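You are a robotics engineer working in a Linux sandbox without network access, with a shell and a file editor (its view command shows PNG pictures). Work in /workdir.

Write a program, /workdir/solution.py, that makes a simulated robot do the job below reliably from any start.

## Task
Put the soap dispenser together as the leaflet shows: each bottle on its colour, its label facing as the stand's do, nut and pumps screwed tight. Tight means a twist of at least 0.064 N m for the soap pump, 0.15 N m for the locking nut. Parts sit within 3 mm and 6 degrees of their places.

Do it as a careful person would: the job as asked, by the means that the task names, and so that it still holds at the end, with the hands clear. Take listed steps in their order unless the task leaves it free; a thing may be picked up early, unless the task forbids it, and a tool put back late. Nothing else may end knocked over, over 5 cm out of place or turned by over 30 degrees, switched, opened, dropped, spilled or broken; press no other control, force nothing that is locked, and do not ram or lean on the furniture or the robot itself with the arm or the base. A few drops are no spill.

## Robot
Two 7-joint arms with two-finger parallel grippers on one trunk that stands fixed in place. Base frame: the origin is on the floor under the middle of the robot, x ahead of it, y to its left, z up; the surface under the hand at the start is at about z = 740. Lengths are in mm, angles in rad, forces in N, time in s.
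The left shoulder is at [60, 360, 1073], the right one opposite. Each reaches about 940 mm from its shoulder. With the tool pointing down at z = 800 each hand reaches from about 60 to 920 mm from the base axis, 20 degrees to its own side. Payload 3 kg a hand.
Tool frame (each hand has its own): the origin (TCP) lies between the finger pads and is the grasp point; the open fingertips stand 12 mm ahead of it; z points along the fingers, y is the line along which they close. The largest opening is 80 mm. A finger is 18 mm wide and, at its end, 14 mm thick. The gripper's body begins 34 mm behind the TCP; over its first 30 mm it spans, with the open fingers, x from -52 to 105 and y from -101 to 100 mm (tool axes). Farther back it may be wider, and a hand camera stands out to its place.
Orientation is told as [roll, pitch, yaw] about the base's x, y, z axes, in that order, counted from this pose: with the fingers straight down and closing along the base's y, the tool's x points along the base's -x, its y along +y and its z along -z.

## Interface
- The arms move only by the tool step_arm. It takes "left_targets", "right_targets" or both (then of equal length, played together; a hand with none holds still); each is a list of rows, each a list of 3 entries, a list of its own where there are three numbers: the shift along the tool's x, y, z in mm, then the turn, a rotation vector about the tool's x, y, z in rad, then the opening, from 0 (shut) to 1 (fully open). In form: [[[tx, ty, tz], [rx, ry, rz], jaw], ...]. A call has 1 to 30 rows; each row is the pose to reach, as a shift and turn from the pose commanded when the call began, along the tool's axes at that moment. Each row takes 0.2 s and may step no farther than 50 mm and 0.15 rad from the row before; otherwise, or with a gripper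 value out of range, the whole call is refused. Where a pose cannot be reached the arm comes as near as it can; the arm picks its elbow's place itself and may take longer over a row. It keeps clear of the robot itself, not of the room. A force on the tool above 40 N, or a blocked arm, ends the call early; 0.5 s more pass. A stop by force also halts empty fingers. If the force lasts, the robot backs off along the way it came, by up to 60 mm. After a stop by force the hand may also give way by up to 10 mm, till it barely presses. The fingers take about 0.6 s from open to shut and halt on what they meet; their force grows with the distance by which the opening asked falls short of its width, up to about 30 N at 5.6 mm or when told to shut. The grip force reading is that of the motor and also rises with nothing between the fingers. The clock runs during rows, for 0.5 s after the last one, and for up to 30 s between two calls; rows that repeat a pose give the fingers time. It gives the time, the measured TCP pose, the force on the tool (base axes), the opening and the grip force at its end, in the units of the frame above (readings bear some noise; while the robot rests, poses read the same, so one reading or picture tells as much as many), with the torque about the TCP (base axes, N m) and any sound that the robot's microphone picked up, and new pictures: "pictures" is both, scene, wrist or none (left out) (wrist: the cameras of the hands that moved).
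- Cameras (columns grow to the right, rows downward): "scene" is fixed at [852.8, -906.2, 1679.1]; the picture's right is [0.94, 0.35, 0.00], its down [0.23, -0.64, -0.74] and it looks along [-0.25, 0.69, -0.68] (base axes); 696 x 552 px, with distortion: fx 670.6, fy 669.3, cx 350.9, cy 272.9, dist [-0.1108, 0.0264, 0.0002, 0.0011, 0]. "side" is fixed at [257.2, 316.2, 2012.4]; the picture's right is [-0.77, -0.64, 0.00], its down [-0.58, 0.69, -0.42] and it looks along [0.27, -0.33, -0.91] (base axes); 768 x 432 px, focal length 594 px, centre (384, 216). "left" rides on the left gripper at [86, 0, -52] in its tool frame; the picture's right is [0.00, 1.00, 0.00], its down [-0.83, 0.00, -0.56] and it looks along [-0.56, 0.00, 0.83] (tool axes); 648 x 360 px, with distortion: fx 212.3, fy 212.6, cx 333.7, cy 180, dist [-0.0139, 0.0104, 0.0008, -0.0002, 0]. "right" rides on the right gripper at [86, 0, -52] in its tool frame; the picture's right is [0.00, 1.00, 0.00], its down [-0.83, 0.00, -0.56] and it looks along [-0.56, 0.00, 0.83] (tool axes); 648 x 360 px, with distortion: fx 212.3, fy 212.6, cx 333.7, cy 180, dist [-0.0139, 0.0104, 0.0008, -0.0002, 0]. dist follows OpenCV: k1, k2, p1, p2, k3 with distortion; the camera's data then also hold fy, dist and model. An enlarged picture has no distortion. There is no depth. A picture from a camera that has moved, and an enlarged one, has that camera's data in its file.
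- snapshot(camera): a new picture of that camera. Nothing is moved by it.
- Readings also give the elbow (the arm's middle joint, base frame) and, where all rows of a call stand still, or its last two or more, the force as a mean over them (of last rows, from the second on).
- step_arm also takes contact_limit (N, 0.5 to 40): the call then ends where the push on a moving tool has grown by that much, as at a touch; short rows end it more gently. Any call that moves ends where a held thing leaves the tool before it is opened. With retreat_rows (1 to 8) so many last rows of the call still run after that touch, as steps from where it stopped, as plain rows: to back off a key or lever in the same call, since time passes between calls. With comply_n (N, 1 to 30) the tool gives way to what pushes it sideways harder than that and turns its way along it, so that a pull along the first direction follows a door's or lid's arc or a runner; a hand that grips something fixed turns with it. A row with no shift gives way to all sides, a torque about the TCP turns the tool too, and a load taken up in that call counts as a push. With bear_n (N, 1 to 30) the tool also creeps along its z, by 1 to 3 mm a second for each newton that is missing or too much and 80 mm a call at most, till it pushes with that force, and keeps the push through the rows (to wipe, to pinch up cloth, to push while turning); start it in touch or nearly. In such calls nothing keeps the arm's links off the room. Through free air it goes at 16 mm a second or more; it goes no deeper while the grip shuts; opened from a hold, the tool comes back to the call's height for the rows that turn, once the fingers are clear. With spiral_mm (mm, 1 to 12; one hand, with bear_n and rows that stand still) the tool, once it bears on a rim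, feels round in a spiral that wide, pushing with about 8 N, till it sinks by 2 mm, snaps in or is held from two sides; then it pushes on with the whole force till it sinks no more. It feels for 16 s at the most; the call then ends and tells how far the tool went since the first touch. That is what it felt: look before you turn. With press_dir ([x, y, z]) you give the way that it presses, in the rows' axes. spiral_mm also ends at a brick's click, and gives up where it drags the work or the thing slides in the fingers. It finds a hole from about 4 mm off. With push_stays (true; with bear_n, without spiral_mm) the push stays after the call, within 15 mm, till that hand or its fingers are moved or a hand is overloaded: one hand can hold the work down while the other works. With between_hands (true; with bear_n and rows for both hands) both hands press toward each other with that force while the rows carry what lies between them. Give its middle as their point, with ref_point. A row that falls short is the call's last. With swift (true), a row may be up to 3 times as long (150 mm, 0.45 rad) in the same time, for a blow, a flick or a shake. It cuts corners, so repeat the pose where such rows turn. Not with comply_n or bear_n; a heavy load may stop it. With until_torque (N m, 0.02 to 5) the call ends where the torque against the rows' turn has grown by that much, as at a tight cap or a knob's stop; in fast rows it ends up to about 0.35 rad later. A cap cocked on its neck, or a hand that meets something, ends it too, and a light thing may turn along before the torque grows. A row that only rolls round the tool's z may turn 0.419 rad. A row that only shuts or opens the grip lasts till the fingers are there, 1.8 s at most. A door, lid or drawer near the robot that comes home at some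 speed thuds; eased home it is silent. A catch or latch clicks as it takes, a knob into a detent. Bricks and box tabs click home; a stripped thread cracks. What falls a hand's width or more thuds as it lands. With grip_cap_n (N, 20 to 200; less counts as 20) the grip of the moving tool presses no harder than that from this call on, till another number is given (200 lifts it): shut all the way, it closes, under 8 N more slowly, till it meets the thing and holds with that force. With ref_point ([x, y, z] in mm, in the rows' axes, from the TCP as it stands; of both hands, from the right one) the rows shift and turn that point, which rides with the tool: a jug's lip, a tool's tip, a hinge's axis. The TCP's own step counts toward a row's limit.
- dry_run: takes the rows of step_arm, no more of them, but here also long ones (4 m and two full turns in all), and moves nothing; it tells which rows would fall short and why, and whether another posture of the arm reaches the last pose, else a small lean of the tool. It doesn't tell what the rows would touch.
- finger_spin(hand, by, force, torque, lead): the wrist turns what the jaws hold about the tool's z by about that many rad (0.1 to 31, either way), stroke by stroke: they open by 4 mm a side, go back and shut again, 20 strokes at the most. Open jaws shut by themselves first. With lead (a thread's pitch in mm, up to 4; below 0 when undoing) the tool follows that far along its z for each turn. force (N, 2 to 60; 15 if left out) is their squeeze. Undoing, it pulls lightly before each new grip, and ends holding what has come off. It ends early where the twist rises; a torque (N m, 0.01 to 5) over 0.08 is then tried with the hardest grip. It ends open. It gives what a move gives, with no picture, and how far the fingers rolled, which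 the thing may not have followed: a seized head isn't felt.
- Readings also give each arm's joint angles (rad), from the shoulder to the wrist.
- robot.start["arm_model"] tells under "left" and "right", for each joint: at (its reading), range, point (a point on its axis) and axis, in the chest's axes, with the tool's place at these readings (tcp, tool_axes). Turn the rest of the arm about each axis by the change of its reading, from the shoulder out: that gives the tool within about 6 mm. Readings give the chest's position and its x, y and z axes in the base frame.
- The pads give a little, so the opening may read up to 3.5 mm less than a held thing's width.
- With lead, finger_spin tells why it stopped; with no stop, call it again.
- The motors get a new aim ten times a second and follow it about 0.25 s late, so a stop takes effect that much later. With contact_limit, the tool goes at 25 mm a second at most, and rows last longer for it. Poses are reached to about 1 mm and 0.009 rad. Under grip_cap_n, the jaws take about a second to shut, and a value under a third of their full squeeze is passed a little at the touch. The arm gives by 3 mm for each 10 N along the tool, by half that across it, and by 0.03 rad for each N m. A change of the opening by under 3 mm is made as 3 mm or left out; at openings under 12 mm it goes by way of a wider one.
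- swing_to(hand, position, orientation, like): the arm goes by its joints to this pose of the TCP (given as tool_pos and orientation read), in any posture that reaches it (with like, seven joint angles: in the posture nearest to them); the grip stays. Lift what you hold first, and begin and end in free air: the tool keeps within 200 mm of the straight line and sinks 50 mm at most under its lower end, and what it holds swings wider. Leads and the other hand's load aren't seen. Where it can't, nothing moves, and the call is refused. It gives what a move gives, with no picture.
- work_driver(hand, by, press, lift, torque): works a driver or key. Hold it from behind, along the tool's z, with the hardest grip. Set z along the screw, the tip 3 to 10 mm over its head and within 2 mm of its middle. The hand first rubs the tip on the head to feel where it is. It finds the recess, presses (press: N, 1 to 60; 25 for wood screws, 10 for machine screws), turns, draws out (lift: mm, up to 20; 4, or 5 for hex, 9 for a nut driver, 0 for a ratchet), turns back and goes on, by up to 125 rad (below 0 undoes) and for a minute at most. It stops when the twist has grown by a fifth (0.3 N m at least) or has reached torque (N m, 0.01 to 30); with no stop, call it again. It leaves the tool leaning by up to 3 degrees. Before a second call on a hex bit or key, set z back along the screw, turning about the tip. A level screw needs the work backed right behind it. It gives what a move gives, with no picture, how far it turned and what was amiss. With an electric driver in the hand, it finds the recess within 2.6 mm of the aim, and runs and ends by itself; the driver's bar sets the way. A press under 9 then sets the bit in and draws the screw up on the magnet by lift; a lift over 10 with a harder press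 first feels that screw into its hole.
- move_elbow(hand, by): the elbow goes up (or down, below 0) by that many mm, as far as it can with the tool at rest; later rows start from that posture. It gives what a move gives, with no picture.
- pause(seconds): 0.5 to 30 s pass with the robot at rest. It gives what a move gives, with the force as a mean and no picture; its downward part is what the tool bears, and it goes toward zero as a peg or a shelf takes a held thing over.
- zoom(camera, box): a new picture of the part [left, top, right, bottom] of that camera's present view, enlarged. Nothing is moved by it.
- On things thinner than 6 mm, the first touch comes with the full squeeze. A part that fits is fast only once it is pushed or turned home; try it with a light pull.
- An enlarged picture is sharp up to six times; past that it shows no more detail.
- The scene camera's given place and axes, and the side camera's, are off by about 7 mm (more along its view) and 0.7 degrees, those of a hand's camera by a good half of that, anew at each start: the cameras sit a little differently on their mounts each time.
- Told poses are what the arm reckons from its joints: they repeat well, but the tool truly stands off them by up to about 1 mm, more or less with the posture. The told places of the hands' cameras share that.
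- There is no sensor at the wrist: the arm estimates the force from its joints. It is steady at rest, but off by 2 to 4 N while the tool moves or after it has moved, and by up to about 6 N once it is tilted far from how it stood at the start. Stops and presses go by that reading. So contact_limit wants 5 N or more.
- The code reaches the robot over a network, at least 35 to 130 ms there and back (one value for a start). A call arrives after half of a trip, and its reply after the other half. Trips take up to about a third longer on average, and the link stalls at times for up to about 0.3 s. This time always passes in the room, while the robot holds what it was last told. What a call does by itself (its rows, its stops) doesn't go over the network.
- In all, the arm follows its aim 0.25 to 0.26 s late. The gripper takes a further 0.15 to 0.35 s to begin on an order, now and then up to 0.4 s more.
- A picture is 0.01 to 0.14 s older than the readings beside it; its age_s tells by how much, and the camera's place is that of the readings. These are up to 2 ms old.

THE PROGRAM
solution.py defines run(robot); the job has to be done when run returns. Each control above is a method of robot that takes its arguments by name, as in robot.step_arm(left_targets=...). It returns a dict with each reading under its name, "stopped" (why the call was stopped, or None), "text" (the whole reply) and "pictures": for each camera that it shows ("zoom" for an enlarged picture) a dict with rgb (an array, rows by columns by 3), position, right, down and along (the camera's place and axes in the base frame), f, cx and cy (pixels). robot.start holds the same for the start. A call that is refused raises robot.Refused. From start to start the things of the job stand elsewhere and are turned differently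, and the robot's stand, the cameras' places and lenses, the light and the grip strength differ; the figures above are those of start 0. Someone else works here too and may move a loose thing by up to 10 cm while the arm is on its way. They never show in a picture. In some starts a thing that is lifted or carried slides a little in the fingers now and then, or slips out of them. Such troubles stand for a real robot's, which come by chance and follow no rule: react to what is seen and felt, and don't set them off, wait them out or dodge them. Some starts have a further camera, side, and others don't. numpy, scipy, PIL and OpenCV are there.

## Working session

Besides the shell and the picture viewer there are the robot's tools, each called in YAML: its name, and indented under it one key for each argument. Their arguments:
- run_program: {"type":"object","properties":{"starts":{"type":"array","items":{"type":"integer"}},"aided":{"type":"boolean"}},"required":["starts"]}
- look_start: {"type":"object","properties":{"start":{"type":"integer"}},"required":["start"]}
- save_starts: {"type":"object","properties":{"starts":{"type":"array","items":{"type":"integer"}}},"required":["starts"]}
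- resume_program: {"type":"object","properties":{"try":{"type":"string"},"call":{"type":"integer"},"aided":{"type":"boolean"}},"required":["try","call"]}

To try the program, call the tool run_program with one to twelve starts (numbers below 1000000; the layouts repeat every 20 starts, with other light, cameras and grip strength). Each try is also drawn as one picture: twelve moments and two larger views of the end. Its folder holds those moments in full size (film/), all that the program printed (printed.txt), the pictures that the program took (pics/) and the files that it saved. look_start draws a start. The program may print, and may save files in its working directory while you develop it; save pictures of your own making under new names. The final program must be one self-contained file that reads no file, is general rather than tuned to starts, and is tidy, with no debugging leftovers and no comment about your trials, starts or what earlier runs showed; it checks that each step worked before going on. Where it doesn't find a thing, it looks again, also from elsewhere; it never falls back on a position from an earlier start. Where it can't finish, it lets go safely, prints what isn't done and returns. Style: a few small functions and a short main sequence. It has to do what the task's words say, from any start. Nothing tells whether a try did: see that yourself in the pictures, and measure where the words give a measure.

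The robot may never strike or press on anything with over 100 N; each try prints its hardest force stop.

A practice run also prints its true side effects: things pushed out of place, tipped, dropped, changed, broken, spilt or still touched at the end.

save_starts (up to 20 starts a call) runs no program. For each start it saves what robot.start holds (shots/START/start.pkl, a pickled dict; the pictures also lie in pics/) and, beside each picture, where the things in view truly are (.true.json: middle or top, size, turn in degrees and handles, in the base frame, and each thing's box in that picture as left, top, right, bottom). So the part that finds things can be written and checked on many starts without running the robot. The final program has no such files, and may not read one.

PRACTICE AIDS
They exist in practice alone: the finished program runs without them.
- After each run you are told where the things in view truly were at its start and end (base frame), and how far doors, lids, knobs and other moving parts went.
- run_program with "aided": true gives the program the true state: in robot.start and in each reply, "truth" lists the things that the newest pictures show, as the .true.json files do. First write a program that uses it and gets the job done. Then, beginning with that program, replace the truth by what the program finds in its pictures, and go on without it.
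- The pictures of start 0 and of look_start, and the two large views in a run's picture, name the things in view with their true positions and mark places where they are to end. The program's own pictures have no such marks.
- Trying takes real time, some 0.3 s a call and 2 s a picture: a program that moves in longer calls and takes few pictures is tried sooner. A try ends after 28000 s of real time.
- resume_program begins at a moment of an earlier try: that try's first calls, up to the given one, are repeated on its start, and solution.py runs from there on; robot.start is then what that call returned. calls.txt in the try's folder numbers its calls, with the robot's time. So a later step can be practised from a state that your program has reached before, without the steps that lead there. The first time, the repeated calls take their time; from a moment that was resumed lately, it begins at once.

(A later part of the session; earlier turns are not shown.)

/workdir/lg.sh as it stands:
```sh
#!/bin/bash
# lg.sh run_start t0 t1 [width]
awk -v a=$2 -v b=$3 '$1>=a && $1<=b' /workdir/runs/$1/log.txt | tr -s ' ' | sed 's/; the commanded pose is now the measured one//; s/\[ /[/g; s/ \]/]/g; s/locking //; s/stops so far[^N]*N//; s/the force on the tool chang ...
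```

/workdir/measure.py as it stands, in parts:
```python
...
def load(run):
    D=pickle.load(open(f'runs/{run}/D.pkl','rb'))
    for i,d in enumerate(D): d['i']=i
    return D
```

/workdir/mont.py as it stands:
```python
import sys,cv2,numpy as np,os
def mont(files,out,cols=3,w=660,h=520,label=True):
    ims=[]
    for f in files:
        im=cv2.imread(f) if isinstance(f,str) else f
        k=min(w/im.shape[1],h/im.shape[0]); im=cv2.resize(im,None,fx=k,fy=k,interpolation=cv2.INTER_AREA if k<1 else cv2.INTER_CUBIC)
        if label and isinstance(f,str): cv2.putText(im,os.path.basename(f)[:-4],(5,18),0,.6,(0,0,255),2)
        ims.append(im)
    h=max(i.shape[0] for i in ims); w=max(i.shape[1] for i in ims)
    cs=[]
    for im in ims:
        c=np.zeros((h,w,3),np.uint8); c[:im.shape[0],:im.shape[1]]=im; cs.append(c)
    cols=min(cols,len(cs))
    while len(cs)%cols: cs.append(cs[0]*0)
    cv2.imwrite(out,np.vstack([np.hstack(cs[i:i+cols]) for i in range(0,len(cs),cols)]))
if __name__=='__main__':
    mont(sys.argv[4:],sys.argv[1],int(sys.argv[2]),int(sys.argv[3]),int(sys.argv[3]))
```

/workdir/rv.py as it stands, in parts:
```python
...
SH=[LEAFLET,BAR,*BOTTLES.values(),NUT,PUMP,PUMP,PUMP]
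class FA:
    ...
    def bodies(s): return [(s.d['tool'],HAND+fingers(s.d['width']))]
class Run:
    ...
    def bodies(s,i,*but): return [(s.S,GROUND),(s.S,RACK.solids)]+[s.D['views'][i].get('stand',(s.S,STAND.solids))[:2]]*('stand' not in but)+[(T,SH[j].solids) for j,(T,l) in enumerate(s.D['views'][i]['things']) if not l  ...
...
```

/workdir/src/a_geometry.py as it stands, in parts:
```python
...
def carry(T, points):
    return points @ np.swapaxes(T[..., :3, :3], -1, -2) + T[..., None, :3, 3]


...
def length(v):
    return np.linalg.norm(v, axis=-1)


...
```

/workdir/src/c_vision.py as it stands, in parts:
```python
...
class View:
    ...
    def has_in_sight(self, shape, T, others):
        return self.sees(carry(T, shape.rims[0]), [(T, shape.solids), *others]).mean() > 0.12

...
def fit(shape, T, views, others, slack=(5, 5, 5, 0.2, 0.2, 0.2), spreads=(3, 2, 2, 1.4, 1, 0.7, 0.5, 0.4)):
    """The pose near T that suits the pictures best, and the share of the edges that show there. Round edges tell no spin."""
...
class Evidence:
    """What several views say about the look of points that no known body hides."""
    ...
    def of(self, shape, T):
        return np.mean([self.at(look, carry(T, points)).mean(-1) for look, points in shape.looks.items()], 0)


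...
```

```bash
cd /workdir && cat src/c_vision.py; ./lg.sh 045_start128 390 420 200 | head -30
```

```text
# ---------------------------------------------------------------- seeing

def ramp(value, no, yes):
    return np.clip(2 * (value - no) / (yes - no) - 1, -1, 1)


def disc(size):
    return cv2.getStructuringElement(cv2.MORPH_ELLIPSE, (size, size))


def blot(grey):
    """How much darker a patch is than what lies round it on all sides."""
    grey = cv2.morphologyEx(np.minimum(grey, -0.4), cv2.MORPH_OPEN, disc(5))
    lines = np.ones((1, 61)), np.ones((61, 1)), np.eye(43), np.eye(43)[::-1]
    return np.sort([cv2.morphologyEx(grey, cv2.MORPH_CLOSE, np.uint8(line)) for line in lines], 0)[:2].mean(0) - grey


def told_pose(picture):
    return pose(picture["position"], turn_of(np.c_[picture["right"], picture["down"], picture["along"]]))


class View:
    """An enlarged picture from a hand's camera."""

    def __init__(self, picture, arm, wide):
        self.rgb, self.arm, self.hand, self.wide = picture["rgb"], arm, arm.bodies(), wide
        self.f, self.centre = picture["f"], np.array([picture["cx"], picture["cy"]]) - 0.5
        self.told, self.tool = told_pose(picture), arm.T

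    @property
    def T(self):
        return self.told @ self.arm.mount

    def project(self, local):
        return self.f * local[..., :2] / np.maximum(local[..., 2:], 1) + self.centre

    def shows(self, pixels):
        inside = (pixels > 1) & (pixels < np.array(self.rgb.shape[1::-1]) - 2)
        return inside[..., 0] & inside[..., 1]

    def sees(self, points, bodies):
        eye = self.T[:3, 3]
        seen = self.shows(self.project(carry(inverse(self.T), points)))
        if seen.any():
            seen[seen] = first_hit(eye, points[seen] - eye, [*bodies, *self.hand]) > 1
        return seen

    def has_in_sight(self, shape, T, others):
        return self.sees(carry(T, shape.rims[0]), [(T, shape.solids), *others]).mean() > 0.12

    def colours(self, points, bodies):
        pixels = self.project(carry(inverse(self.T), points[self.sees(points, bodies)]))
        return self.rgb[tuple(np.round(pixels).astype(int).T[::-1])].astype(float)

    @cached_property
    def likeness(self):
        """For each look, how much each pixel has it, from -1 to 1. The pale table top serves as white."""
        rgb = cv2.GaussianBlur(self.rgb.astype(np.float32), (0, 0), 0.8) + 1
        palest = rgb.min(2)
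        low, high = np.percentile(palest, (65, 92))
        rgb /= np.median(rgb[(palest >= low) & (palest <= high)], axis=0)
        hue, strength, value = cv2.split(cv2.cvtColor(rgb, cv2.COLOR_RGB2HSV))
        grey = np.log(rgb.mean(2))

        def tinted(first, last, least):
            return np.minimum(ramp(np.minimum(hue - first, last - hue), -3, 3), ramp(strength, least - 0.08, least + 0.08))

        looks = {colour: tinted(*bounds) for colour, bounds in HUES.items()}
        streak = np.minimum(ramp(cv2.morphologyEx(grey, cv2.MORPH_TOPHAT, disc(9)), 0.03, 0.2), ramp(strength, 0.36, 0.26))
        looks.update(
            paint=np.max(list(looks.values()), 0), wood=tinted(20, 40, 0.35), plain=ramp(strength, 0.25, 0.08),
            brass=cv2.morphologyEx(tinted(33, 55, 0.35), cv2.MORPH_CLOSE, disc(7)),
            paper=np.minimum(tinted(10, 50, 0.16), ramp(strength, 0.5, 0.4)),
            dark=np.minimum(ramp(blot(grey), 0, 0.45), ramp(strength, 0.55, 0.4)),
            streak=cv2.dilate(np.minimum(streak, ramp(value, 0.3, 0.6)), disc(3)),
            edge=ramp(cv2.morphologyEx(grey, cv2.MORPH_GRADIENT, disc(5)), 0.05, 0.3))
        return {look: cv2.GaussianBlur(image, (0, 0), 1).astype(np.float16) for look, image in looks.items()}

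    def depths(self, bodies):
        """The depth of the known bodies at every fourth pixel; what lies beyond them all is left out."""
        rows, columns = (np.arange(2, size, 4) for size in self.rgb.shape[:2])
        rays = (grid(columns, rows, self.f) - (*self.centre, 0)) / self.f @ self.T[:3, :3].T
        depths = first_hit(self.T[:3, 3], rays, [*bodies, *self.hand], 0.5).reshape(len(columns), -1).T
        return np.nan_to_num(depths, posinf=0) if bodies else depths

    def edges_near(self, pixels, across, spread, shading):
        """How far across each contour point an edge lies, and how sure that is."""
        stride = max(0.5, spread / 4)
        steps = stride * np.arange(-14, 15)
        (left, top), (right, bottom) = np.maximum(0, [pixels.min(0) - 18 * stride, pixels.max(0) + 18 * stride]).astype(int)
        image = cv2.GaussianBlur(np.sqrt(np.float32(self.rgb[top:bottom, left:right])), (0, 0), max(0.7, stride))
        lines = pixels[:, None] - (left, top) + steps[:, None] * across[:, None]
        beside = (1 + stride) * across[:, None, ::-1] * (1, -1)
        profile = sum(cv2.remap(image, np.float32(lines + k * beside), None, cv2.INTER_LINEAR, None, cv2.BORDER_REPLICATE)
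                      for k in (-1, 0, 1)) / 3
        change = profile[:, 4:] - profile[:, :-4]
        grey = change.mean(2, keepdims=True)
        energy = length(2 * (change - grey) + shading * grey) ** 2
        peak = (energy[:, 1:-1] >= energy[:, 2:]) & (energy[:, 1:-1] > energy[:, :-2])
        strength = peak * (energy / (energy + 4))[:, 1:-1] * np.exp(-0.5 * (steps[3:-3] / spread) ** 2)
        total = strength.sum(1)
        return strength @ steps[3:-3] / (total + 1e-9), total / (total + 0.15)


def align(shape, views, placed, slack, spreads, others=()):
    """Least-squares values, each within about its slack, that lay the shape's edges on the pictures' edges.

    placed(values, view) gives the poses of the shape and the camera. Also tells the share of edges that show.
    """
    values, share = np.zeros(len(slack)), 0
    for spread in spreads:
        normal, pull, found = np.diag(1 / np.square(slack)), -values / np.square(slack), []
        for view in views:
            T, camera = np.broadcast_arrays(*placed(values + 1e-4 * np.eye(len(slack) + 1)[:, 1:], view))
            relative, eye = inverse(camera) @ T, camera[0, :3, 3]
            points, tangents = shape.contour(point(inverse(T[0]), eye))
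            seen = view.sees(carry(view.T @ relative[0], points), [(view.T @ relative[0], shape.solids), *others])
            if seen.sum() < 8:
                continue
            local = carry(relative, points[seen])
            pixels = view.project(local)
            across = unit(view.project(local[0] + 0.1 * tangents[seen] @ relative[0, :3, :3].T) - pixels[0])[:, ::-1] * (1, -1)
            sigma = max(1.0, spread * view.f / np.median(local[0, :, 2]))
            offset, sure = view.edges_near(pixels[0], across, sigma, shape.shading)
            slope = ((pixels[1:] - pixels[0]) * across).sum(2) / 1e-4
            normal += slope * sure @ slope.T / sigma ** 2
            pull += slope * sure @ offset / sigma ** 2
            found.extend(sure)
        values += np.linalg.solve(normal, pull)
        share = sum(found) / (len(found) + 10)
    return values, share


def calibrate(stand, views, arms, play, spread):
    """Fit the stand's place and each camera's place on its mount, within that play at the tool, to all pictures at once."""
    def mount(values, arm):
        own = values[..., 6 * arms.index(arm) + 6:]
        return nudged(arm.mount, own[..., :6], inverse(arm.camera @ arm.mount)[:3, 3])

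    def placed(values, view):
        return nudged(stand, values[..., :6]), view.told @ mount(values, view.arm)

    slack = [5, 5, 0.02, 1e-5, 1e-5, 0.03] + [play, play, play, 0.01, 0.01, 0.01] * len(arms)
    values, share = align(WORKPLACE, views, placed, slack, np.geomspace(spread, 0.4, 8 + spread))
    for arm in arms:
        arm.mount = mount(values, arm)
    return nudged(stand, values[:6]), share


def zero_on_pads(arm, views):
    """Shift a camera on its mount so that the pads of its open hand show where they are."""
    step, _ = align(PADS, views, lambda step, view: (view.tool, view.T @ pose(step)), (3, 3, 3), np.geomspace(3, 0.2, 10))
    arm.mount = arm.mount @ pose(step)


def fit(shape, T, views, others, slack=(5, 5, 5, 0.2, 0.2, 0.2), spreads=(3, 2, 2, 1.4, 1, 0.7, 0.5, 0.4)):
    """The pose near T that suits the pictures best, and the share of the edges that show there. Round edges tell no spin."""
    views = [view for view in views if view.sees(carry(T, shape.rims[0]), []).any()]
    values, share = align(shape, views, lambda step, view: (nudged(T, step, shape.middle), view.T), slack, spreads, others)
    if shape in (NUT, PUMP):
        values[3:] -= values[3:] @ T[:3, 2] * T[:3, 2]
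    return nudged(T, values, shape.middle), share


def shown(shape, T, views, others, spread=0.4):
    """The share of a shape's edges that show where this pose puts them."""
    return fit(shape, T, views, others, [1e-3] * 6, [spread])[1]


def by_mark(shape, T, views, others):
    """Of the poses with the same outline, the one whose mark shows best, and by how much it beats the next."""
    mark, scores = shape.mark, []
    for turned in T @ mark.turns:
        total, count = 0, 0.3
        for view in views:
            squarely = unit(point(inverse(turned), view.T[:3, 3]) - mark.points.mean(0)) @ mark.facing
            if squarely > 0.2:
                inner, outer = (mark.tone(view.colours(carry(turned, points), others)) for points in (mark.points, mark.around))
                if len(inner) > 0.4 * len(mark.points) and len(outer) > 2:
                    contrast, weight = np.percentile(inner, 25) - np.percentile(outer, 75), squarely * (0.3 if view.wide else 1)
                    total, count = total + weight * ramp(contrast, 0, mark.contrast), count + weight
        scores.append(total / count)
    return T @ mark.turns[np.argmax(scores)], np.diff(np.sort(scores))[-1]


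def by_nozzle(T, views, others):
    """A pump's pose, spun to where the edges of its nozzle show best; in doubt it stays about as it is."""
    views = [view for view in views if view.sees(carry(T, outline(rod(18, 111, 111))[0]), others).any()]
    shares = np.array([shown(NOZZLE, turned, views, others, 0.6) for turned in T @ NOZZLE.rests])
    best = NOZZLE.rests[np.argmax(shares + 0.04 * (NOZZLE.rests[:, 0, 0] > 0.97))]
    offsets = turn_of(inverse(best) @ NOZZLE.rests)[:, 2]
    return T @ best @ spun(Z, np.average(offsets, weights=(abs(offsets) < 0.25) * (shares ** 8 + 1e-12)))


def orient(shape, T, views, others):
    if shape is PUMP:
        return by_nozzle(T, views, others), 1
    return by_mark(shape, T, views, others) if shape.mark else (T, 1)


class Evidence:
    """What several views say about the look of points that no known body hides."""

    def __init__(self, views, bodies):
        self.bodies = bodies
        self.sights = [(view, inverse(view.T), view.depths(bodies)) for view in views if view.wide]

    def at(self, look, points):
        total, count, listed = 0, 0, points.reshape(-1, 3)
        for view, T, depths in self.sights:
            local = carry(T, listed)
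            pixels = view.project(local)
            seen = view.shows(pixels)
            column, row = (pixels.T * seen + 0.5).astype(int)
            seen &= local[:, 2] < depths[row // 4, column // 4]
            total, count = total + seen * view.likeness[look][row, column].astype(np.float32), count + seen
        total[count == 0] = -3 * (distance(listed[count == 0], self.bodies) < 0)
        return (total / (count + 1.5)).reshape(points.shape[:-1])

    def of(self, shape, T):
        return np.mean([self.at(look, carry(T, points)).mean(-1) for look, points in shape.looks.items()], 0)


def apart(points, scores, gap, count):
    """Indices of the best points, none within gap of a better one."""
    order, chosen = np.argsort(-scores)[:20000], []
    while len(order) and len(chosen) < count:
        chosen.append(order[0])
        order = order[length(points[order] - points[order[0]]) > gap]
    return chosen


def guesses(shape, evidence, spots, count=4):
    """The likeliest distinct poses of a shape whose middle is at one of the spots, by random hill climbing."""
    random = np.random.default_rng(0)
    spots = spots[apart(spots, evidence.at(next(iter(shape.looks)), spots), 7, 400 if shape.flat else 120)]
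    T = (pose(spots)[:, None] @ shape.rests @ pose(np.negative(shape.middle))).reshape(-1, 4, 4)
    ends = np.vstack(list(shape.looks.values()))[[0, -1]]
    turn = 1 / length(ends - shape.middle).max()
    scale = np.array([1, 1, 0, 0, 0, turn] if shape.flat else [1, 1, 1, 1.5 * turn, 1.5 * turn, 1.5 * turn])
    score = evidence.of(shape, T)
    for keep, stride in ((60, 6), (30, 4), (16, 2.5), (8, 1.5), (count, 0.8)):
        T = T[apart(carry(T, ends).reshape(-1, 6), score, 22, keep)]
        for _ in range(5):
            steps = random.normal(0, stride, (len(T), 16, 6)) * scale * np.linspace(0, 1, 16)[:, None]
            trials = nudged(T[:, None], steps, shape.middle)
            scores = evidence.of(shape, trials)
            T, score = trials[range(len(T)), scores.argmax(1)], scores.max(1)
    return T[np.argsort(-score)]


def find(shape, views, spots, others, last):
    """The best pose of a shape among the spots or at its last pose, and a score from -1 to 1."""
    evidence = Evidence(views, others)
    slack = (5, 5, 1, 0.003, 0.003, 0.1) if shape.flat else (3, 3, 3, 0.3, 0.3, 0.3)

    def best(poses):
        fits = [fit(shape, T, views, others, slack) for T in poses if T is not None]
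        return max(((T, (evidence.of(shape, T) + 2 * share - 1) / 2) for T, share in fits), key=lambda found: found[1])

    T, score = best([*guesses(shape, evidence, spots), last])
    return best(pose(point(T, NUT.middle)) @ NUT.rests @ pose(np.negative(NUT.middle))) if shape is NUT else (T, score)
393 . 289 l swing 0 [683.7 221.2 1066.] e [0.3 -0.1 -0.4] F [-1. 0.7 2.3] Tz 0.04 w 73.8 g0 j7 1.9
393 spot yellow True 0.32 [628.2 318.8 761.8] tilt91 yaw156 cpu 1.3
393 orient [628.2 318.8 761.8] tilt91 yaw156 sure 0.95
393 plan yellow fit 1 cpu 0.2 None
393 plan yellow stage 48 cpu 1.1 left w42 tilt46>45 off[-1.6 -3.3 -0.6 8. -0.3 2.] cost 42.9 to [635.4 399.9 790.] tilt0 yaw-85
397 . 292 l step_ 1 [683.7 221.2 1065.9] e [0.3 -0.1 -0.5] F [-1.8 0.5 2.3] Tz 0.04 w 60.8 g0 j7 1.9
399 . 293 l swing 0 [670.1 234.3 1040.2] e [-0.2 -0. -0.] F [0.5 -0.8 3.2] Tz -0.16 w 60.8 g0 j7 1.1
401 . 294 l swing 0 [672.6 319.6 953.6] e [-0.2 0.7 -0.7] F [-0.7 -1.7 3.3] Tz -0.2 w 60.8 g0 j7 0.2
401 refit close_in yellow v [149] share 0.7 [627.9 320.3 763.] tilt91 yaw114 d[-0.3 1.6 1.2] r[3.2 0.8 -0.2] 
405 . 296 l step_ 15 [672.2 320.1 808.6] e [-0.3 -0.1 -0.2] F [-2.2 -0.4 2.8] Tz -0.11 w 60.8 g0 j7 0.2
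405 refit close_in yellow v [149, 150] share 0.64 [627.7 320.3 763.3] tilt92 yaw115 d[-0.2 -0. 0.3] r[0.4 0.3 -0.2] 
406 . 298 l step_ 1 [672.6 320.3 808.8] e [0.3 0.2 -0.] F [-1.7 0.5 2.5] Tz 0.0 w 60.8 g0 j7 0.2
408 . 299 l step_ 9 contact_limit [672.6 320.3 776.2] e [0.3 0.2 12.3] F [-0.4 1.2 2.7] Tz -0.11 w 60.8 g0 j7 0.2  stopped in row 9 (left hand): the force on the tool passed its limit at 40 N (the rea
408 MISHAP the hand met something on its way to the yellow
409 . 300 l step_ 1 [672.5 320.2 776.3] e [-0.1 -0.1 0.1] F [-0.4 1.2 2.7] Tz -0.12 w 60.8 g0 j7 0.2 
409 . 301 l step_ 1 [672.5 320.2 776.3] e [-0.1 -0.1 0.1] F [-0.4 1.2 3.] Tz -0.11 w 60.8 g0 j7 0.2 
411 . 302 l step_ 3 [672.7 320.5 821.3] e [0.1 0.2 0.1] F [-2.1 -0.8 3.2] Tz -0.18 w 60.8 g0 j7 0.2 
412 . 303 l step_ 5 [672.7 320.5 952.3] e [0.1 0.2 0.7] F [-1.2 -1.1 3.5] Tz -0.33 w 60.8 g0 j7 0.2 
412 MISHAP at the yellow: the hand met something on its way to the yellow bottle
416 . 304 l swing 0 [330. 559.6 1080.3] e [0. -0.4 0.3] F [0. 0.5 3.9] Tz -0.08 w 60.8 g0 j7 -1.1 
```

```bash
cd /workdir && ./lg.sh 045_start132 312 345 220 | head -40; echo; ./lg.sh 045_start132 628 660 220 | head -40
```

```text
313 . 261 l swing 0 [592.3 -100.8 967.] e [0.1 0.5 -0.1] F [-0.5 1.1 -0.6] Tz 0.1 w 51.0 g0 j7 0.7 
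313 orient [705.1 -101.3 811.] tilt0 yaw-0 sure 0.69
313 INSTALL green True
313 plan bar fit 2 cpu 0.1 right w52 tilt0>0 off[0. 9. 0. 0. 0. 0.] cost 7.7 to [691.6 -38.4 864.5] tilt0 yaw-180
314 . 263 r step_ 1 [330. -559.9 1080.] e [0. 0.1 0.] F [-3.2 -2.2 0.5] Tz -0.22 w 78.0 g0 j7 -1.1 
316 . 264 l swing 0 [592.9 340.9 1085.1] e [0.1 0.5 0.] F [-1.7 0.6 -1.] Tz 0.23 w 51.0 g0 j7 -0.2 
319 . 265 l swing 0 [329.3 560. 1079.9] e [-0.7 0. -0.1] F [-0.7 1. -0.2] Tz 0.12 w 51.0 g0 j7 -1.1 
321 . 266 r swing 0 [538.5 -381.1 1052.3] e [-0.1 -1. 0.2] F [-1.5 -3.2 -0.9] Tz -0.01 w 78.0 g0 j7 -1.1 
323 . 267 r swing 0 [576.5 -40. 946.8] e [-0.4 -0.2 -0.2] F [-1.9 -2.9 1.9] Tz -0.17 w 78.0 g0 j7 -1.0 
323 refit close_in bar v [113] share 0.77 [572.6 -39.9 765.6] tilt0 yaw-180 d[-0.2 -0. -0.2] r[-0.1 -0. -0.] 
327 . 269 r step_ 14 [576.8 -39.5 811.8] e [0.2 0.4 0.7] F [-3.4 -3.6 0.1] Tz 0.03 w 78.0 g0 j7 -1.0 
327 refit close_in bar v [113, 114] share 0.66 [572.5 -39.8 765.6] tilt0 yaw180 d[-0.1 0.1 0.] r[0. -0. -0.1] 
328 . 271 r step_ 1 [576.7 -39.6 811.6] e [0.2 0.2 0.5] F [-3.3 -3.5 0.] Tz 0.03 w 78.0 g0 j7 -1.0 
330 . 272 r step_ 9 contact_limit [576.6 -40.2 766.5] e [0.1 -0.4 0.4] F [-2.1 -1.9 -0.9] Tz -0.06 w 78.0 g0 j7 -1.0 
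332 . 273 r step_ 1 [576.3 -39.9 766.6] e [-0.2 -0.1 0.5] F [-4.7 -3.2 1.9] Tz -0.07 w 51.3 g21 j7 -1.0 
333 . 274 r step_ 1 [575.5 -39.8 774.7] e [-1. 0. -0.4] F [-3.1 -3.1 0.4] Tz -0.15 w 52.8 g0 j7 -1.0  stopped in row 1 (right hand): the force on the tool passed its limit at 40 N (the readings are from after the stop)
333 MISHAP stopped in row 1 (right hand): the force on the tool passed its limit at 40 N (the readings are from after the stop)
335 . 275 r step_ 1 [575.3 -39.8 774.8] e [-0.2 0. 0.1] F [-3.3 -3.2 0.3] Tz -0.19 w 51.3 g21 j7 -1.0 
336 . 276 r step_ 1 [575.3 -39.8 774.8] e [-0.2 0. 0.1] F [-3.1 -3.1 0.4] Tz -0.15 w 60.3 g0 j7 -1.0 
337 . 277 r step_ 4 [575.4 -40.1 819.2] e [-0.1 -0.3 -0.5] F [-2.6 -2.6 -2.] Tz -0.22 w 60.3 g0 j7 -1.0 
339 . 278 r step_ 5 [576.3 -40.4 947.2] e [0.8 -0.6 0.2] F [-1.7 -1.6 -3.1] Tz -0.16 w 60.3 g0 j7 -1.0 
339 SEARCH bar
343 . 279 r swing 0 [493.6 41.5 1067.9] e [-0.1 0. -0.2] F [-2.4 -2.1 -0.1] Tz -0.14 w 60.3 g0 j7 1.5 

628 . 418 r step_ 1 [473.8 80.7 803.] e [-0.2 -1. -0.4] F [-3. -0.8 -1.5] Tz -0.45 w 38.1 g0 j7 1.0 
630 . 420 r step_ 5 [472.7 81.4 949.2] e [-1.3 -0.3 -0.5] F [-2.6 0.6 -3.4] Tz -0.23 w 38.1 g0 j7 1.3 
630 refit withdraw pump v [154, 155] share 0.66 [466.2 100.5 755.1] tilt91 yaw24 d[0.2 0.7 0.3] r[-0.8 -0.4 -0.] 
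630 orient [466.2 100.5 755.1] tilt91 yaw24 sure 1.00
630 INSTALL pump False
630 plan pump fit 24 cpu 0.2 right w30 tilt46>45 off[0. 0. 0. 0. 0. 0.] cost 7.8 to [704.2 23.3 883.] tilt0 yaw-60
631 . 422 r step_ 1 [472.9 81.5 949.3] e [-1.1 -0.2 -0.4] F [-2.4 0.5 -2.8] Tz -0.25 w 38.1 g0 j7 1.3 
633 . 423 r swing 0 [427.9 105. 980.1] e [-0.4 -0.3 0.5] F [-1.5 -0.9 -1.5] Tz -0.06 w 38.1 g0 j7 0.3 
635 . 424 r swing 0 [464.5 103.7 949.9] e [-0.4 0.2 0.5] F [-1.7 -4.3 -1.3] Tz 0.21 w 38.1 g0 j7 -0.8 
635 refit close_in pump v [156] share 0.61 [465.4 101.5 755.3] tilt88 yaw22 d[-0.8 1. 0.3] r[2.6 1.1 -0.] 
639 . 426 r step_ 15 [464.3 104.4 804.] e [0.1 0.1 0.4] F [-1.2 -1.9 -0.6] Tz 0.06 w 38.1 g0 j7 -0.7 
639 refit close_in pump v [156, 157] share 0.55 [465.2 101.5 755.3] tilt88 yaw22 d[-0.2 0. -0.1] r[-0.4 -0.2 -0.1] 
640 . 428 r step_ 1 [464.3 104.2 803.5] e [0.3 -0.1 -0.1] F [-0.9 -3.2 -1.1] Tz 0.08 w 38.1 g0 j7 -0.7 
642 . 429 r step_ 10 contact_limit [463.9 104.6 758.1] e [-0.1 0.3 -0.5] F [-0.8 -3.7 -0.6] Tz 0.31 w 38.1 g0 j7 -0.6 
644 . 430 r step_ 1 [463.7 104.4 759.1] e [-0.3 0.1 0.5] F [-0.9 -3.8 -1.7] Tz 0.22 w 29.1 g21 j7 -0.6 
644 . 431 r step_ 1 [463.9 104.4 767.8] e [-0.1 0.1 0.2] F [0.5 -3.9 -1.9] Tz 0.22 w 29.1 g22 j7 -0.6 
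646 . 432 r step_ 3 [464.2 104.3 803.5] e [0.2 -0. -0.1] F [-0.7 -1.6 -3.6] Tz -0.03 w 0.0 g17 j7 -0.7  stopped in row 3 (right hand): the held thing left the tool
646 MISHAP stopped in row 3 (right hand): the held thing left the tool
646 . 433 r step_ 1 [464.2 104.3 803.4] e [0. 0. -0.1] F [-0.7 -1.7 -3.6] Tz -0.02 w 0.0 g16 j7 -0.7 
648 . 434 r step_ 1 [464.2 104.3 803.3] e [0. 0. -0.2] F [-0.6 -1.7 -3.5] Tz -0.02 w 9.9 g0 j7 -0.7 
649 . 435 r step_ 3 [464.1 104.3 847.9] e [-0.1 -0. -0.6] F [-0.2 -3.7 -0.8] Tz 0.11 w 9.9 g0 j7 -0.7 
650 . 436 r step_ 4 [464.1 104.2 949.5] e [-0.1 -0.1 -0.] F [-0.1 -3.7 -2.] Tz 0.02 w 9.9 g0 j7 -0.8 
650 SEARCH pump
653 . 437 r swing 0 [542.8 -315.9 1061.2] e [0.4 -0.1 -0.5] F [-0.9 -2.9 -1.4] Tz -0.12 w 9.9 g0 j7 -0.9 
655 . 438 r swing 0 [330. -559.8 1079.4] e [0. 0.2 -0.6] F [-0.7 -3. -1.5] Tz -0.23 w 9.9 g0 j7 -1.1 
660 . 439 l swing 0 [387. 20.1 1067.1] e [0.1 -0.1 0.4] F [-1.1 1.4 -0.3] Tz 0.21 w 60.3 g0 j7 1.6 
```

```bash
cd /workdir && grep -h -B3 -A2 "passed its limit" runs/045_start132/log.txt | tr -s ' ' | cut -c1-330 | tail -7; echo; grep -l "passed its limit" runs/*/log.txt | head -30; grep -h -o "passed its limit at [0-9]* N" runs/*/log.txt | sort | uniq -c; grep -n -i "stop" runs/045_start132/calls.txt | head
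```

```text
328 . 271 r step_ 1 [576.7 -39.6 811.6] e [0.2 0.2 0.5] F [-3.3 -3.5 0. ] Tz 0.03 w 78.0 g0 j7 -1.0 stops so far: 1, the hardest at 40 N
330 . 272 r step_ 9 contact_limit [576.6 -40.2 766.5] e [ 0.1 -0.4 0.4] F [-2.1 -1.9 -0.9] Tz -0.06 w 78.0 g0 j7 -1.0 stops so far: 1, the hardest at 40 N
332 . 273 r step_ 1 [576.3 -39.9 766.6] e [-0.2 -0.1 0.5] F [-4.7 -3.2 1.9] Tz -0.07 w 51.3 g21 j7 -1.0 stops so far: 1, the hardest at 40 N
333 . 274 r step_ 1 [575.5 -39.8 774.7] e [-1. 0. -0.4] F [-3.1 -3.1 0.4] Tz -0.15 w 52.8 g0 j7 -1.0 stops so far: 2, the hardest at 40 N stopped in row 1 (right hand): the force on the tool passed its limit at 40 N (the readings are from after the stop); the commanded pose is now the measured one
333 MISHAP stopped in row 1 (right hand): the force on the tool passed its limit at 40 N (the readings are from after the stop); the commanded pose is now the measured one
335 . 275 r step_ 1 [575.3 -39.8 774.8] e [-0.2 0. 0.1] F [-3.3 -3.2 0.3] Tz -0.19 w 51.3 g21 j7 -1.0 stops so far: 2, the hardest at 40 N
336 . 276 r step_ 1 [575.3 -39.8 774.8] e [-0.2 0. 0.1] F [-3.1 -3.1 0.4] Tz -0.15 w 60.3 g0 j7 -1.0 stops so far: 2, the hardest at 40 N

runs/019_start25/log.txt
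runs/025_start31/log.txt
runs/028_start22/log.txt
runs/033_start68/log.txt
runs/033_start72/log.txt
runs/035_start22/log.txt
runs/045_start128/log.txt
runs/045_start132/log.txt
      9 passed its limit at 40 N
      1 passed its limit at 44 N
      1 passed its limit at 47 N
```

```bash
cd /workdir && grep -n -m1 -B12 -A4 "stops so far" runs/045_start132/log.txt | tr -s ' ' | cut -c1-400; echo; grep -h -B1 "passed its limit" runs/0{19_start25,25_start31,28_start22,33_start68,33_start72,35_start22}/log.txt | tr -s ' ' | cut -c1-150
```

```text
32-38 orient [ 704.2 -303.3 759.2] tilt5 yaw-0 sure 0.92
33-38 orient [ 540.9 -265.8 765.6] tilt90 yaw-6 sure 1.00
34-38 orient [ 737.5 -220. 765.7] tilt91 yaw100 sure 1.00
35-38 orient [ 615.5 -301.7 765.6] tilt90 yaw63 sure 1.00
36-38 plan pump stage 46 cpu 0.2 right w45 tilt15>15 off[0. 0. 0. 0. 0. 0.] cost 14.7 to [ 606.4 -479.9 754.9] tilt90 yaw40
37-61 . 68 r step_ 1 [696. -65.6 998. ] e [-0.2 -0.3 -0.1] F [-1.4 -3.1 1. ] Tz -0.23 w 54.0 g0 j7 -1.1
38-62 . 69 r swing 0 [ 747.1 -214.3 950.8] e [-0.2 -0.3 0. ] F [-1.7 -1.2 0.9] Tz -0.02 w 54.0 g0 j7 -1.1
39-62 refit close_in pump v [53] share 0.55 [ 736.6 -219.8 765.7] tilt89 yaw99 d[-0.8 0.2 -0. ] r[ 0.2 -1.4 -0.8] 
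40-66 . 71 r step_ 13 [ 745.8 -213.8 826.4] e [-0.3 0.1 -0.4] F [-3.5 -2.8 -0.5] Tz 0.18 w 54.0 g0 j7 -1.0
41-66 refit close_in pump v [53, 54] share 0.55 [ 736.6 -219.8 765.7] tilt89 yaw99 d[-0. 0. 0.] r[ 0. -0.1 -0.1] 
42-66 . 73 r step_ 1 [ 745.8 -213.7 826.5] e [-0.3 0.2 -0.3] F [-3.3 -2.8 -0.7] Tz 0.19 w 54.0 g0 j7 -1.0
43-69 . 74 r step_ 9 contact_limit [ 745.8 -213.6 781.8] e [-0.3 0.3 -0. ] F [-2.3 -1.9 2.2] Tz -0.05 w 54.0 g0 j7 -1.0
44:70 . 75 r step_ 1 [ 745.6 -213.4 782.7] e [-0.5 0.5 0.9] F [-3.4 -2.7 3.7] Tz 0.12 w 40.5 g21 j7 -1.0 stops so far: 1, the hardest at 40 N stopped in row 1 (right hand): the force on the tool passed its limit at 40 N (the readings are from after the stop); the commanded pose is now the measured one
45-70 . 76 r step_ 1 [ 746.4 -213.9 790.4] e [ 0.3 0. -0.4] F [-2.1 -1.8 0. ] Tz 0.09 w 40.5 g21 j7 -1.0 stops so far: 1, the hardest at 40 N
46-72 . 77 r step_ 3 [ 746.5 -214.6 825.9] e [ 0.4 -0.7 -0.9] F [-3.5 -2.9 -1.7] Tz 0.12 w 40.2 g20 j7 -1.0 stops so far: 1, the hardest at 40 N
47-73 . 78 r step_ 5 [ 745.6 -213.8 966. ] e [-0.5 0.1 -0.8] F [-2. -0.4 -0.6] Tz 0.07 w 39.6 g19 j7 -1.1 stops so far: 1, the hardest at 40 N
48-75 . 79 r swing 0 [ 615.9 -485.8 966.5] e [-0.8 -0.8 0.5] F [-1.4 -2.7 -2.7] Tz -0.13 w 39.6 g19 j7 -0.8 stops so far: 1, the hardest at 40 N

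821 inhand locking nut v 229 share 0.5 [-1.3 -0. 0.2 -0.2 3.8 0.1] [ 650.6 -140.6 943.4] tilt1 yaw-66 TRUE [650.0, -138.0, 941.0] y-139 t17
822 . 580 r step_ 2 [ 651.4 -147.3 947.7] e [ 1.3 -2.4 19.7] F [ 0.6 1.9 -6.6] Tz 0.09 w 24.1 j7 -1.8 stops so far: 1, the hardest at 40 N stopped in 
822 MISHAP stopped in row 2 (right hand): the force on the tool passed its limit at 40 N (the readings are from after the stop); the commanded pose is
--
232 refit tool_at_goal stand v [87] share 0.71 [655.4 108.7 761.6] tilt0 yaw0 d[0.2 0.1 0. ] r[-0. -0. 0.] TRUE [655.0, 110.0, 813.0] y-90 t0
237 . 174 l step_ 3 spiral_mm [654.8 102.3 840.7] e [-0.7 -1.8 -4.8] F [-1.7 2.1 1.1] Tz -0.22 w 42.0 g44 j7 -0.7 the left tool went since the first t
--
481 . 319 r finge 0 [755.5 -8. 877. ] e [0. 0. 0.] F [ 0.2 -1.2 0.5] Tz -0.04 w 38.4 g0 j7 -0.6 fingers rolled: 3.142 strokes: 3
499 . 320 r finge 0 [754.6 -12.8 877.5] e [0. 0. 0.] F [-0.5 0. 0.2] Tz 0.01 w 27.0 g3 j7 -1.1 stops so far: 1, the hardest at 40 N stopped: the force
--
448 . 314 r step_ 1 [ 655.5 -158.1 878. ] e [0.3 0.5 0.1] F [ 1.4 1.8 -0.1] Tz -0.07 w 34.4 g0 j7 -2.6
452 . 315 r finge 0 [ 654.3 -157.4 877. ] e [0. 0. 0.] F [-3.9 -0.2 0.6] Tz 0.03 w 23.6 g28 j7 -2.5 stops so far: 1, the hardest at 40 N stopped: the 
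--
75 . 74 r step_ 10 contact_limit [ 746.3 -213.2 782.8] e [0.1 0.2 0.9] F [-1.8 -0.8 2.2] Tz 0.15 w 54.0 g0 j7 -1.0
76 . 75 r step_ 1 [ 746.3 -213.1 783. ] e [0.1 0.3 1.1] F [-2.7 1.1 1.4] Tz 0.08 w 40.0 g27 j7 -1.0 stops so far: 1, the hardest at 47 N stopped in ro
--
138 . 113 r step_ 1 [485.2 169.4 815.6] e [-0.3 0. -0.2] F [ 0.2 -1.9 1.9] Tz 0.01 w 40.8 g27 j7 -0.5
142 . 114 r step_ 15 contact_limit [485.6 169.6 770.8] e [0.1 0.2 7. ] F [-1.6 -1.6 1.8] Tz 0.03 w 40.5 g28 j7 -0.5 stops so far: 1, the hardest at 40
```

```bash
cd /workdir; grep -l "V.pkl" *.py | tr '\n' ' '; ls runs | sed 's/_start.*//' | uniq -c | tail -15 | tr '\n' ';'; cat rv.py 2>/dev/null | head -50; cat src/b_parts.py | sed -n 1,143p
```

```text
debug.py mv.py rv.py solution.py st.py t21.py t24.py t35.py      12 031;      1 032;     12 033;     12 034;     12 035;     12 036;     12 037;     10 038;      1 039;     10 040;      1 041;      1 042;      1 043;      1 044;     12 045;"""replay views of a run"""
import os
os.environ['OPENBLAS_NUM_THREADS']='1'
import time,sys,pickle,glob
from mont import mont
for f in sorted(glob.glob('/workdir/src/[a-h]_*.py')): exec(compile(open(f).read(),f,'exec'))
np.set_printoptions(suppress=True,linewidth=200,precision=2)
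SH=[LEAFLET,BAR,*BOTTLES.values(),NUT,PUMP,PUMP,PUMP]
class FA:
    def __init__(s,m,d): s.mount,s.d,s.T=m,d,d["tool"]
    def bodies(s): return [(s.d['tool'],HAND+fingers(s.d['width']))]
class Run:
    def __init__(s,n):
        s.D=pickle.load(open(f'runs/{n}/V.pkl','rb'));s.F=sorted(glob.glob(f'runs/{n}/pics/*_zoom.png'),key=lambda f:int(os.path.basename(f).split('_')[0]));s.S=s.D['stand'];s.n=len(s.D['views'])
    def __getitem__(s,i):
        d=s.D['views'][i];v=View(dict(d,rgb=cv2.imread(s.F[i])[:,:,::-1].copy()),FA(s.D['mounts'][d['hand']],d),d['wide']);v.d=d;return v
    def things(s,i): return [t for t,l in s.D['views'][min(i,s.n-1)]['things']]
    def bodies(s,i,*but): return [(s.S,GROUND),(s.S,RACK.solids)]+[s.D['views'][i].get('stand',(s.S,STAND.solids))[:2]]*('stand' not in but)+[(T,SH[j].solids) for j,(T,l) in enumerate(s.D['views'][i]['things']) if not l and j not in but]
def draw(v,items=(),about=None,half=80,out=300):
    k=out/max(v.rgb.shape);a=cv2.resize(v.rgb[:,:,::-1],None,fx=k,fy=k,interpolation=cv2.INTER_AREA);o=np.zeros(2)+(k-1)/2
    if about is not None:
        l=point(inverse(v.T),about);u=v.project(l)
        k=out/(2*half*v.f/l[2]);o=out/2-k*u
        a=cv2.warpAffine(v.rgb[:,:,::-1],np.array([[k,0,o[0]],[0,k,o[1]]]),(out,out),flags=cv2.INTER_CUBIC)
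    eye=v.T[:3,3]
    for sh,T in items:
        P=carry(T,sh.contour(point(inverse(T),eye))[0]);ok=first_hit(eye,P-eye,[(t,s.solids) for s,t in items]+list(v.hand))>1
        for p in v.project(carry(inverse(v.T),P[ok])):
            if v.shows(p): cv2.circle(a,tuple(np.round((p*k+o)*8).astype(int)),5,(0,0,255),-1,cv2.LINE_AA,3)
    return a


# ---------------------------------------------------------------- the parts' drawings

def outline(*prisms, step=6):
    """Points round the ends of prisms, and the tangents there."""
    points, tangents = [], []
    for x, y, z0, z1, a, b, r in prisms:
        if r == a:
            angle = np.linspace(0, 2 * np.pi, max(6, int(6.3 * r / step)), endpoint=False)
            along = np.c_[-np.sin(angle), np.cos(angle), 0 * angle]
            ring = r * np.cross(along, Z)
        else:
            sides = [(s * way + side * out, way) for way, half, out in ((X, a - r, b * Y), (Y, b - r, a * X))
                     for side in (-1, 1) for s in np.linspace(-half, half, min(int(2 * half / step), 20) + 3)[1:-1]]
            ring, along = map(np.array, zip(*sides))
        for z in {z0, z1}:
            points.append(ring + (x, y, z))
            tangents.append(along)
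    return np.vstack(points), np.vstack(tangents)


def grid(*axes):
    return np.stack(np.meshgrid(*axes, indexing="ij"), -1).reshape(-1, len(axes)).astype(float)


def attitudes(yaws, tilts=0, rolls=0):
    """All combinations of these angles (degrees) as poses."""
    return pose(turn=Rotation.from_euler("ZYZ", grid(yaws, tilts, rolls), degrees=True).as_rotvec())


def darkness(rgb):
    return -np.log(rgb.max(1) + 8)


def greyness(rgb):
    return -np.log(np.ptp(np.log(rgb + 8), axis=1) + 0.1)


@dataclass
class Mark:
    """What tells apart the attitudes in which a part has the same outline."""
    facing: np.ndarray
    points: np.ndarray
    around: np.ndarray
    tone: Callable          # what the points have more of than their surroundings
    contrast: float         # and by how much
    turns: np.ndarray


@dataclass(eq=False)
class Shape:
    solids: list            # prisms that fill it
    edges: list             # prisms whose edges show; those of no height are lines on it
    looks: dict = None      # points of it by what they look like
    middle: tuple = (0, 0, 0)   # a point that has the first of these looks
    rests: np.ndarray = None    # attitudes in which it may be found
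    flat: bool = False      # whether it only ever turns about the vertical
    shading: float = 1.0    # how much brightness counts beside colour at its edges
    crisp: float = 0.4      # the share of its edges that show, at least, where it truly is
    mark: Mark = None

    def __post_init__(self):
        self.rims, self.hull = outline(*self.edges, step=2.5), outline(*self.solids)[0]

    def joined(self, other, T):
        """This shape with another one standing upright in it at T."""
        def placed(prisms):
            return [(*point(T, (x, y, z0)), T[2, 3] + z1, *sizes) for x, y, z0, z1, *sizes in prisms]

        return replace(self, solids=self.solids + placed(other.solids), edges=self.edges + placed(other.edges),
                       looks=self.looks | {look: carry(T, points) for look, points in other.looks.items()})

    def contour(self, eye):
        """Edge points and their tangents as seen from the eye, all in the part's frame."""
        points, tangents = [self.rims[0]], [self.rims[1]]
        for x, y, z0, z1, a, b, r in self.edges:
            heights = np.outer(np.linspace(z0, z1, min(int(z1 - z0) // 2, 20) + 2)[1:-1], Z)
            corners = np.array([(x + i * (a - r), y + j * (b - r), 0) for i in (-1, 1) for j in (-1, 1)])
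            bearing = np.cross(corners.mean(0) - eye, unit((corners - eye) * (1, 1, 0)))[:, 2]
            for side, corner in ((1, corners[bearing.argmax()]), (-1, corners[bearing.argmin()])):
                points.append(corner + side * r * unit(np.cross(Z, corner - eye)) + heights)
                tangents.append(0 * heights + Z)
        return np.vstack(points), np.vstack(tangents)


HUES = {"yellow": (34, 55, 0.45), "blue": (185, 215, 0.3), "green": (68, 115, 0.25)}
PLACES = (62, 0, -62)
ROUND = np.arange(0, 360, 15)

POSTS = [rod(6, 10, 111.4, y=118), rod(6, 10, 111.4, y=-118), rod(3, 111.4, 125, y=-118)]
GROUND = [block(400, 640, -300, -10.6, -55), block(150, 290, -11, 0, -30)]
RACK = Shape(
    solids=[block(95, 18, 0, 78, -5, -215)],
    edges=[block(95, 18, 78, 78, -5, -215), *(rod(3.6, 78, 78, x, -215) for x in (-75, -5, 65))],
    looks={"wood": grid(np.arange(-90, 90, 17), (-226, -204), 78)})
STAND = Shape(
    solids=[block(40, 135, 0, 10), rod(3, 111, 120, y=118), *POSTS, *(block(2, 88, 10, 30, x) for x in (-24, 24)),
            *(block(24, 2, 10, 30, y=y + wall) for y in PLACES for wall in (-24, 24))],
    edges=[block(40, 135, 10, 10), *POSTS, *(rod(15, 11, 11, y=y) for y in PLACES)],
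    middle=(0, 0, 11), rests=attitudes(np.arange(-60, 61, 5)), flat=True, crisp=0.3,
    looks={"paint": grid((0, 6, 11), np.add.outer(PLACES, (-8, 0, 8)).ravel(), 11),
           "plain": grid((-10, 5, 20), (-104, -84, -40, -22, 22, 40, 84, 104), 11)})
WORKPLACE = STAND.joined(RACK, pose())
LEAFLET = Shape(
    solids=[block(3, 211, 0, 308, 2)], edges=[block(0.5, 210, 0, 306)],
    middle=(0, 0, 15), rests=attitudes(np.arange(-15, 16, 3), 30), flat=True,
    looks={"paper": np.r_[grid(0, np.arange(-200, 201, 40), 14), grid(0, (-203, 203), np.arange(20, 120, 12))],
           "plain": np.r_[grid(-9, np.arange(-200, 201, 40), 0), grid(0, (-220, 220), np.arange(5, 50, 5))]})
BAR_TOP = [block(25.6, 132, 15, 15), *(rod(13, 15, 15, y=y) for y in PLACES)]
BAR = Shape(
    solids=[block(26, 132, 0, 15)], edges=[*BAR_TOP, *(rod(4, 15, 15, y=y) for y in (-118, 118))],
    middle=(13, 0, 15), rests=attitudes(np.arange(0, 180, 5)), flat=True, crisp=0.6,
    looks={"edge": outline(*BAR_TOP, step=14)[0]})
NECK = rod(11, 100, 121)
LABEL = Mark(-X, grid(-21, (-12, -4, 4, 12), (40, 52, 66, 70, 74)), grid(-21, (-12, -4, 4, 12), (84, 87, 90)),
             greyness, 0.7, attitudes(ROUND[::6]))
BOTTLES = {colour: Shape(
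    solids=[block(21, 21, 0, 99, r=3), NECK], edges=[block(20.5, 20.5, 3, 99, r=4), NECK, rod(8, 121, 121)],
    middle=(0, 0, 50), rests=attitudes(ROUND, (0, 90)), shading=0.6, mark=LABEL,
    looks={colour: np.r_[grid((-17, 17), (-17, 17), np.arange(5, 96, 15)), grid((-5, 5), (-5, 5), (10, 90, 116))]})
    for colour in HUES}
BORE = Mark(-Z, outline(rod(1.5, 0, 0))[0], outline(rod(5, 0, 0), rod(8, 0, 0), step=3)[0],
            darkness, 0.2, np.array([pose(), pose(15 * Z, np.pi * X)]))
NUT = Shape(
    solids=[rod(12.2, 0, 15), rod(7, 15, 17)], edges=[rod(12.1, 0, 15)], middle=(0, 0, 7.5), shading=0.15, mark=BORE,
    rests=np.r_[attitudes(0), attitudes(ROUND[::4], 40), attitudes(ROUND[:12:2], 90)],
    looks={"brass": outline(rod(9, 3, 12))[0]})
PUMP_SOLIDS = [rod(2.5, 0, 75), rod(15, 75, 94.3), rod(3.8, 94.3, 106.4), rod(10.4, 106.4, 116), block(6, 4, 109, 115, -16)]
PUMP = Shape(
    solids=PUMP_SOLIDS, edges=PUMP_SOLIDS[:-1], middle=(0, 0, 85), rests=attitudes(ROUND, (10, 90)),
    looks={"dark": outline(rod(12, 78, 92), rod(8, 109, 113), step=9)[0], "streak": grid(0, 0, np.arange(64, 0, -4))})
NOZZLE = Shape(solids=PUMP_SOLIDS, edges=PUMP_SOLIDS[-1:], middle=(0, 0, 111), rests=attitudes(np.arange(0, 360, 6)))

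PAD_SOLIDS = [block(8.7, 4.6, -5.6, 8.7, y=y) for y in (-44.9, 44.9)]
PADS = Shape(solids=PAD_SOLIDS, edges=PAD_SOLIDS)
HAND = [block(20, 101, -108, -34), block(11, 15, -80, -45, -41), block(14, 12, -82, -48, 94), block(35, 12, -125, -66, 55),
        rod(44, -280, -107), block(24, 101, -150, -100)]


def fingers(opening):
    return [block(a, b, z0, z1, y=side * (opening / 2 + y)) for side in (-1, 1)
            for a, b, z0, z1, y in ((9, 7, -6, 12, 7), (9.5, 6, -16, -4, 13), (10.5, 9, -34, -15, 16))]
```

```bash
cd /workdir && cat > t51.py <<'E'
from rv import *
from multiprocessing import Pool
N=['leaf','bar','ye','bl','gr','nut','pump','pump','pump']
def job(n):
    try: R=Run(n)
    except Exception: return []
    V=R.D['views'];out=[]
    if len(R.F)<len(V): return []
    i=53
    while i<len(V)-3:
        g=[]
        while i<len(V)-1 and V[i]['wide'] and not V[i+1]['wide'] and V[i+1]['call']==V[i]['call']+1 and (i+2>=len(V) or V[i+2]['call']>V[i]['call']+2) and len(g)<10:
            g+=[i,i+1];i+=2
        if len(g)<4: i+=1;continue
        views=[R[k] for k in g[::2]]
        for j,(T,l) in enumerate(V[g[0]]['things']):
            if l or j==0: continue
            o=R.bodies(g[0],j);sh=SH[j];t=time.process_time()
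            s=[v for v in views if v.has_in_sight(sh,T,o)]
            if not s: continue
            e=Evidence(s,o).of(sh,T);t1=time.process_time()-t;t=time.process_time()
            T2,share=fit(sh,T,s,o,(2,2,1,.03,.03,.03),(2,1,.5,.4));t2=time.process_time()-t
            out.append((n,g[0],N[j],len(s),float(e),float(share),float(length(carry(T2,sh.hull)-carry(T,sh.hull)).max()),float(min(length(v.T[:3,3]-T[:3,3]) for v in s)),t1,t2))
    return out
if __name__=='__main__':
    ns=[d for d in sorted(os.listdir('runs')) if d[:3] in('036','037','045')]
    with Pool(2) as p: r=sum(p.map(job,ns,1),[])
    pickle.dump(r,open('t51.pkl','wb'));print(len(r))
E
timeout 570 python3 t51.py && python3 - <<'E'
import pickle,numpy as np
np.set_printoptions(precision=2,suppress=True,linewidth=200)
r=pickle.load(open('/workdir/t51.pkl','rb'))
print('cpu',np.mean([x[8:] for x in r],0))
for k in ('bar','ye','bl','gr','nut','pump'):
  for n in ((1,),(2,),(3,4,5)):
    a=np.array([x[4:8] for x in r if x[2]==k and x[3] in n and not(x[0].endswith('128') and k=='bl')])
    if len(a): print(k,n,len(a),'ev',np.percentile(a[:,0],(0,5,20,50)),'share',np.percentile(a[:,1],(0,5,20,50)))
print([ (x[3],round(x[4],2),round(x[5],2)) for x in r if x[0].endswith('128') and x[2]=='bl'])
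E
```

```text
391
cpu [0.09 0.03]
bar (2,) 5 ev [0.15 0.15 0.15 0.21] share [0.71 0.71 0.73 0.74]
bar (3, 4, 5) 66 ev [0.28 0.32 0.37 0.47] share [0.68 0.69 0.7  0.72]
ye (1,) 2 ev [0.05 0.05 0.05 0.05] share [0.61 0.61 0.61 0.61]
ye (2,) 3 ev [0.02 0.06 0.17 0.4 ] share [0.34 0.37 0.45 0.61]
ye (3, 4, 5) 8 ev [0.32 0.33 0.41 0.54] share [0.68 0.68 0.68 0.71]
bl (1,) 1 ev [0.14 0.14 0.14 0.14] share [0.54 0.54 0.54 0.54]
bl (2,) 2 ev [0.25 0.25 0.25 0.25] share [0.51 0.52 0.55 0.59]
bl (3, 4, 5) 16 ev [0.37 0.44 0.47 0.53] share [0.57 0.6  0.62 0.66]
gr (1,) 1 ev [0.02 0.02 0.02 0.02] share [0.46 0.46 0.46 0.46]
gr (2,) 5 ev [0.01 0.05 0.18 0.24] share [0.58 0.59 0.61 0.62]
gr (3, 4, 5) 30 ev [-0.58 -0.05  0.29  0.5 ] share [0.09 0.37 0.61 0.64]
nut (1,) 5 ev [0.01 0.03 0.09 0.2 ] share [0.42 0.44 0.51 0.57]
nut (2,) 6 ev [0.07 0.15 0.42 0.47] share [0.51 0.53 0.58 0.62]
nut (3, 4, 5) 36 ev [0.27 0.39 0.57 0.67] share [0.55 0.65 0.7  0.73]
pump (1,) 14 ev [-0.1  -0.08 -0.02  0.03] share [0.22 0.44 0.6  0.65]
pump (2,) 92 ev [-0.52  0.09  0.17  0.22] share [0.09 0.63 0.67 0.69]
pump (3, 4, 5) 91 ev [-0.51  0.13  0.45  0.57] share [0.13 0.65 0.68 0.71]
[(5, -0.39, 0.11), (5, -0.46, 0.14), (5, -0.45, 0.13), (5, -0.44, 0.13), (5, -0.45, 0.13), (5, -0.44, 0.13), (5, -0.45, 0.13), (5, -0.44, 0.12)]
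```

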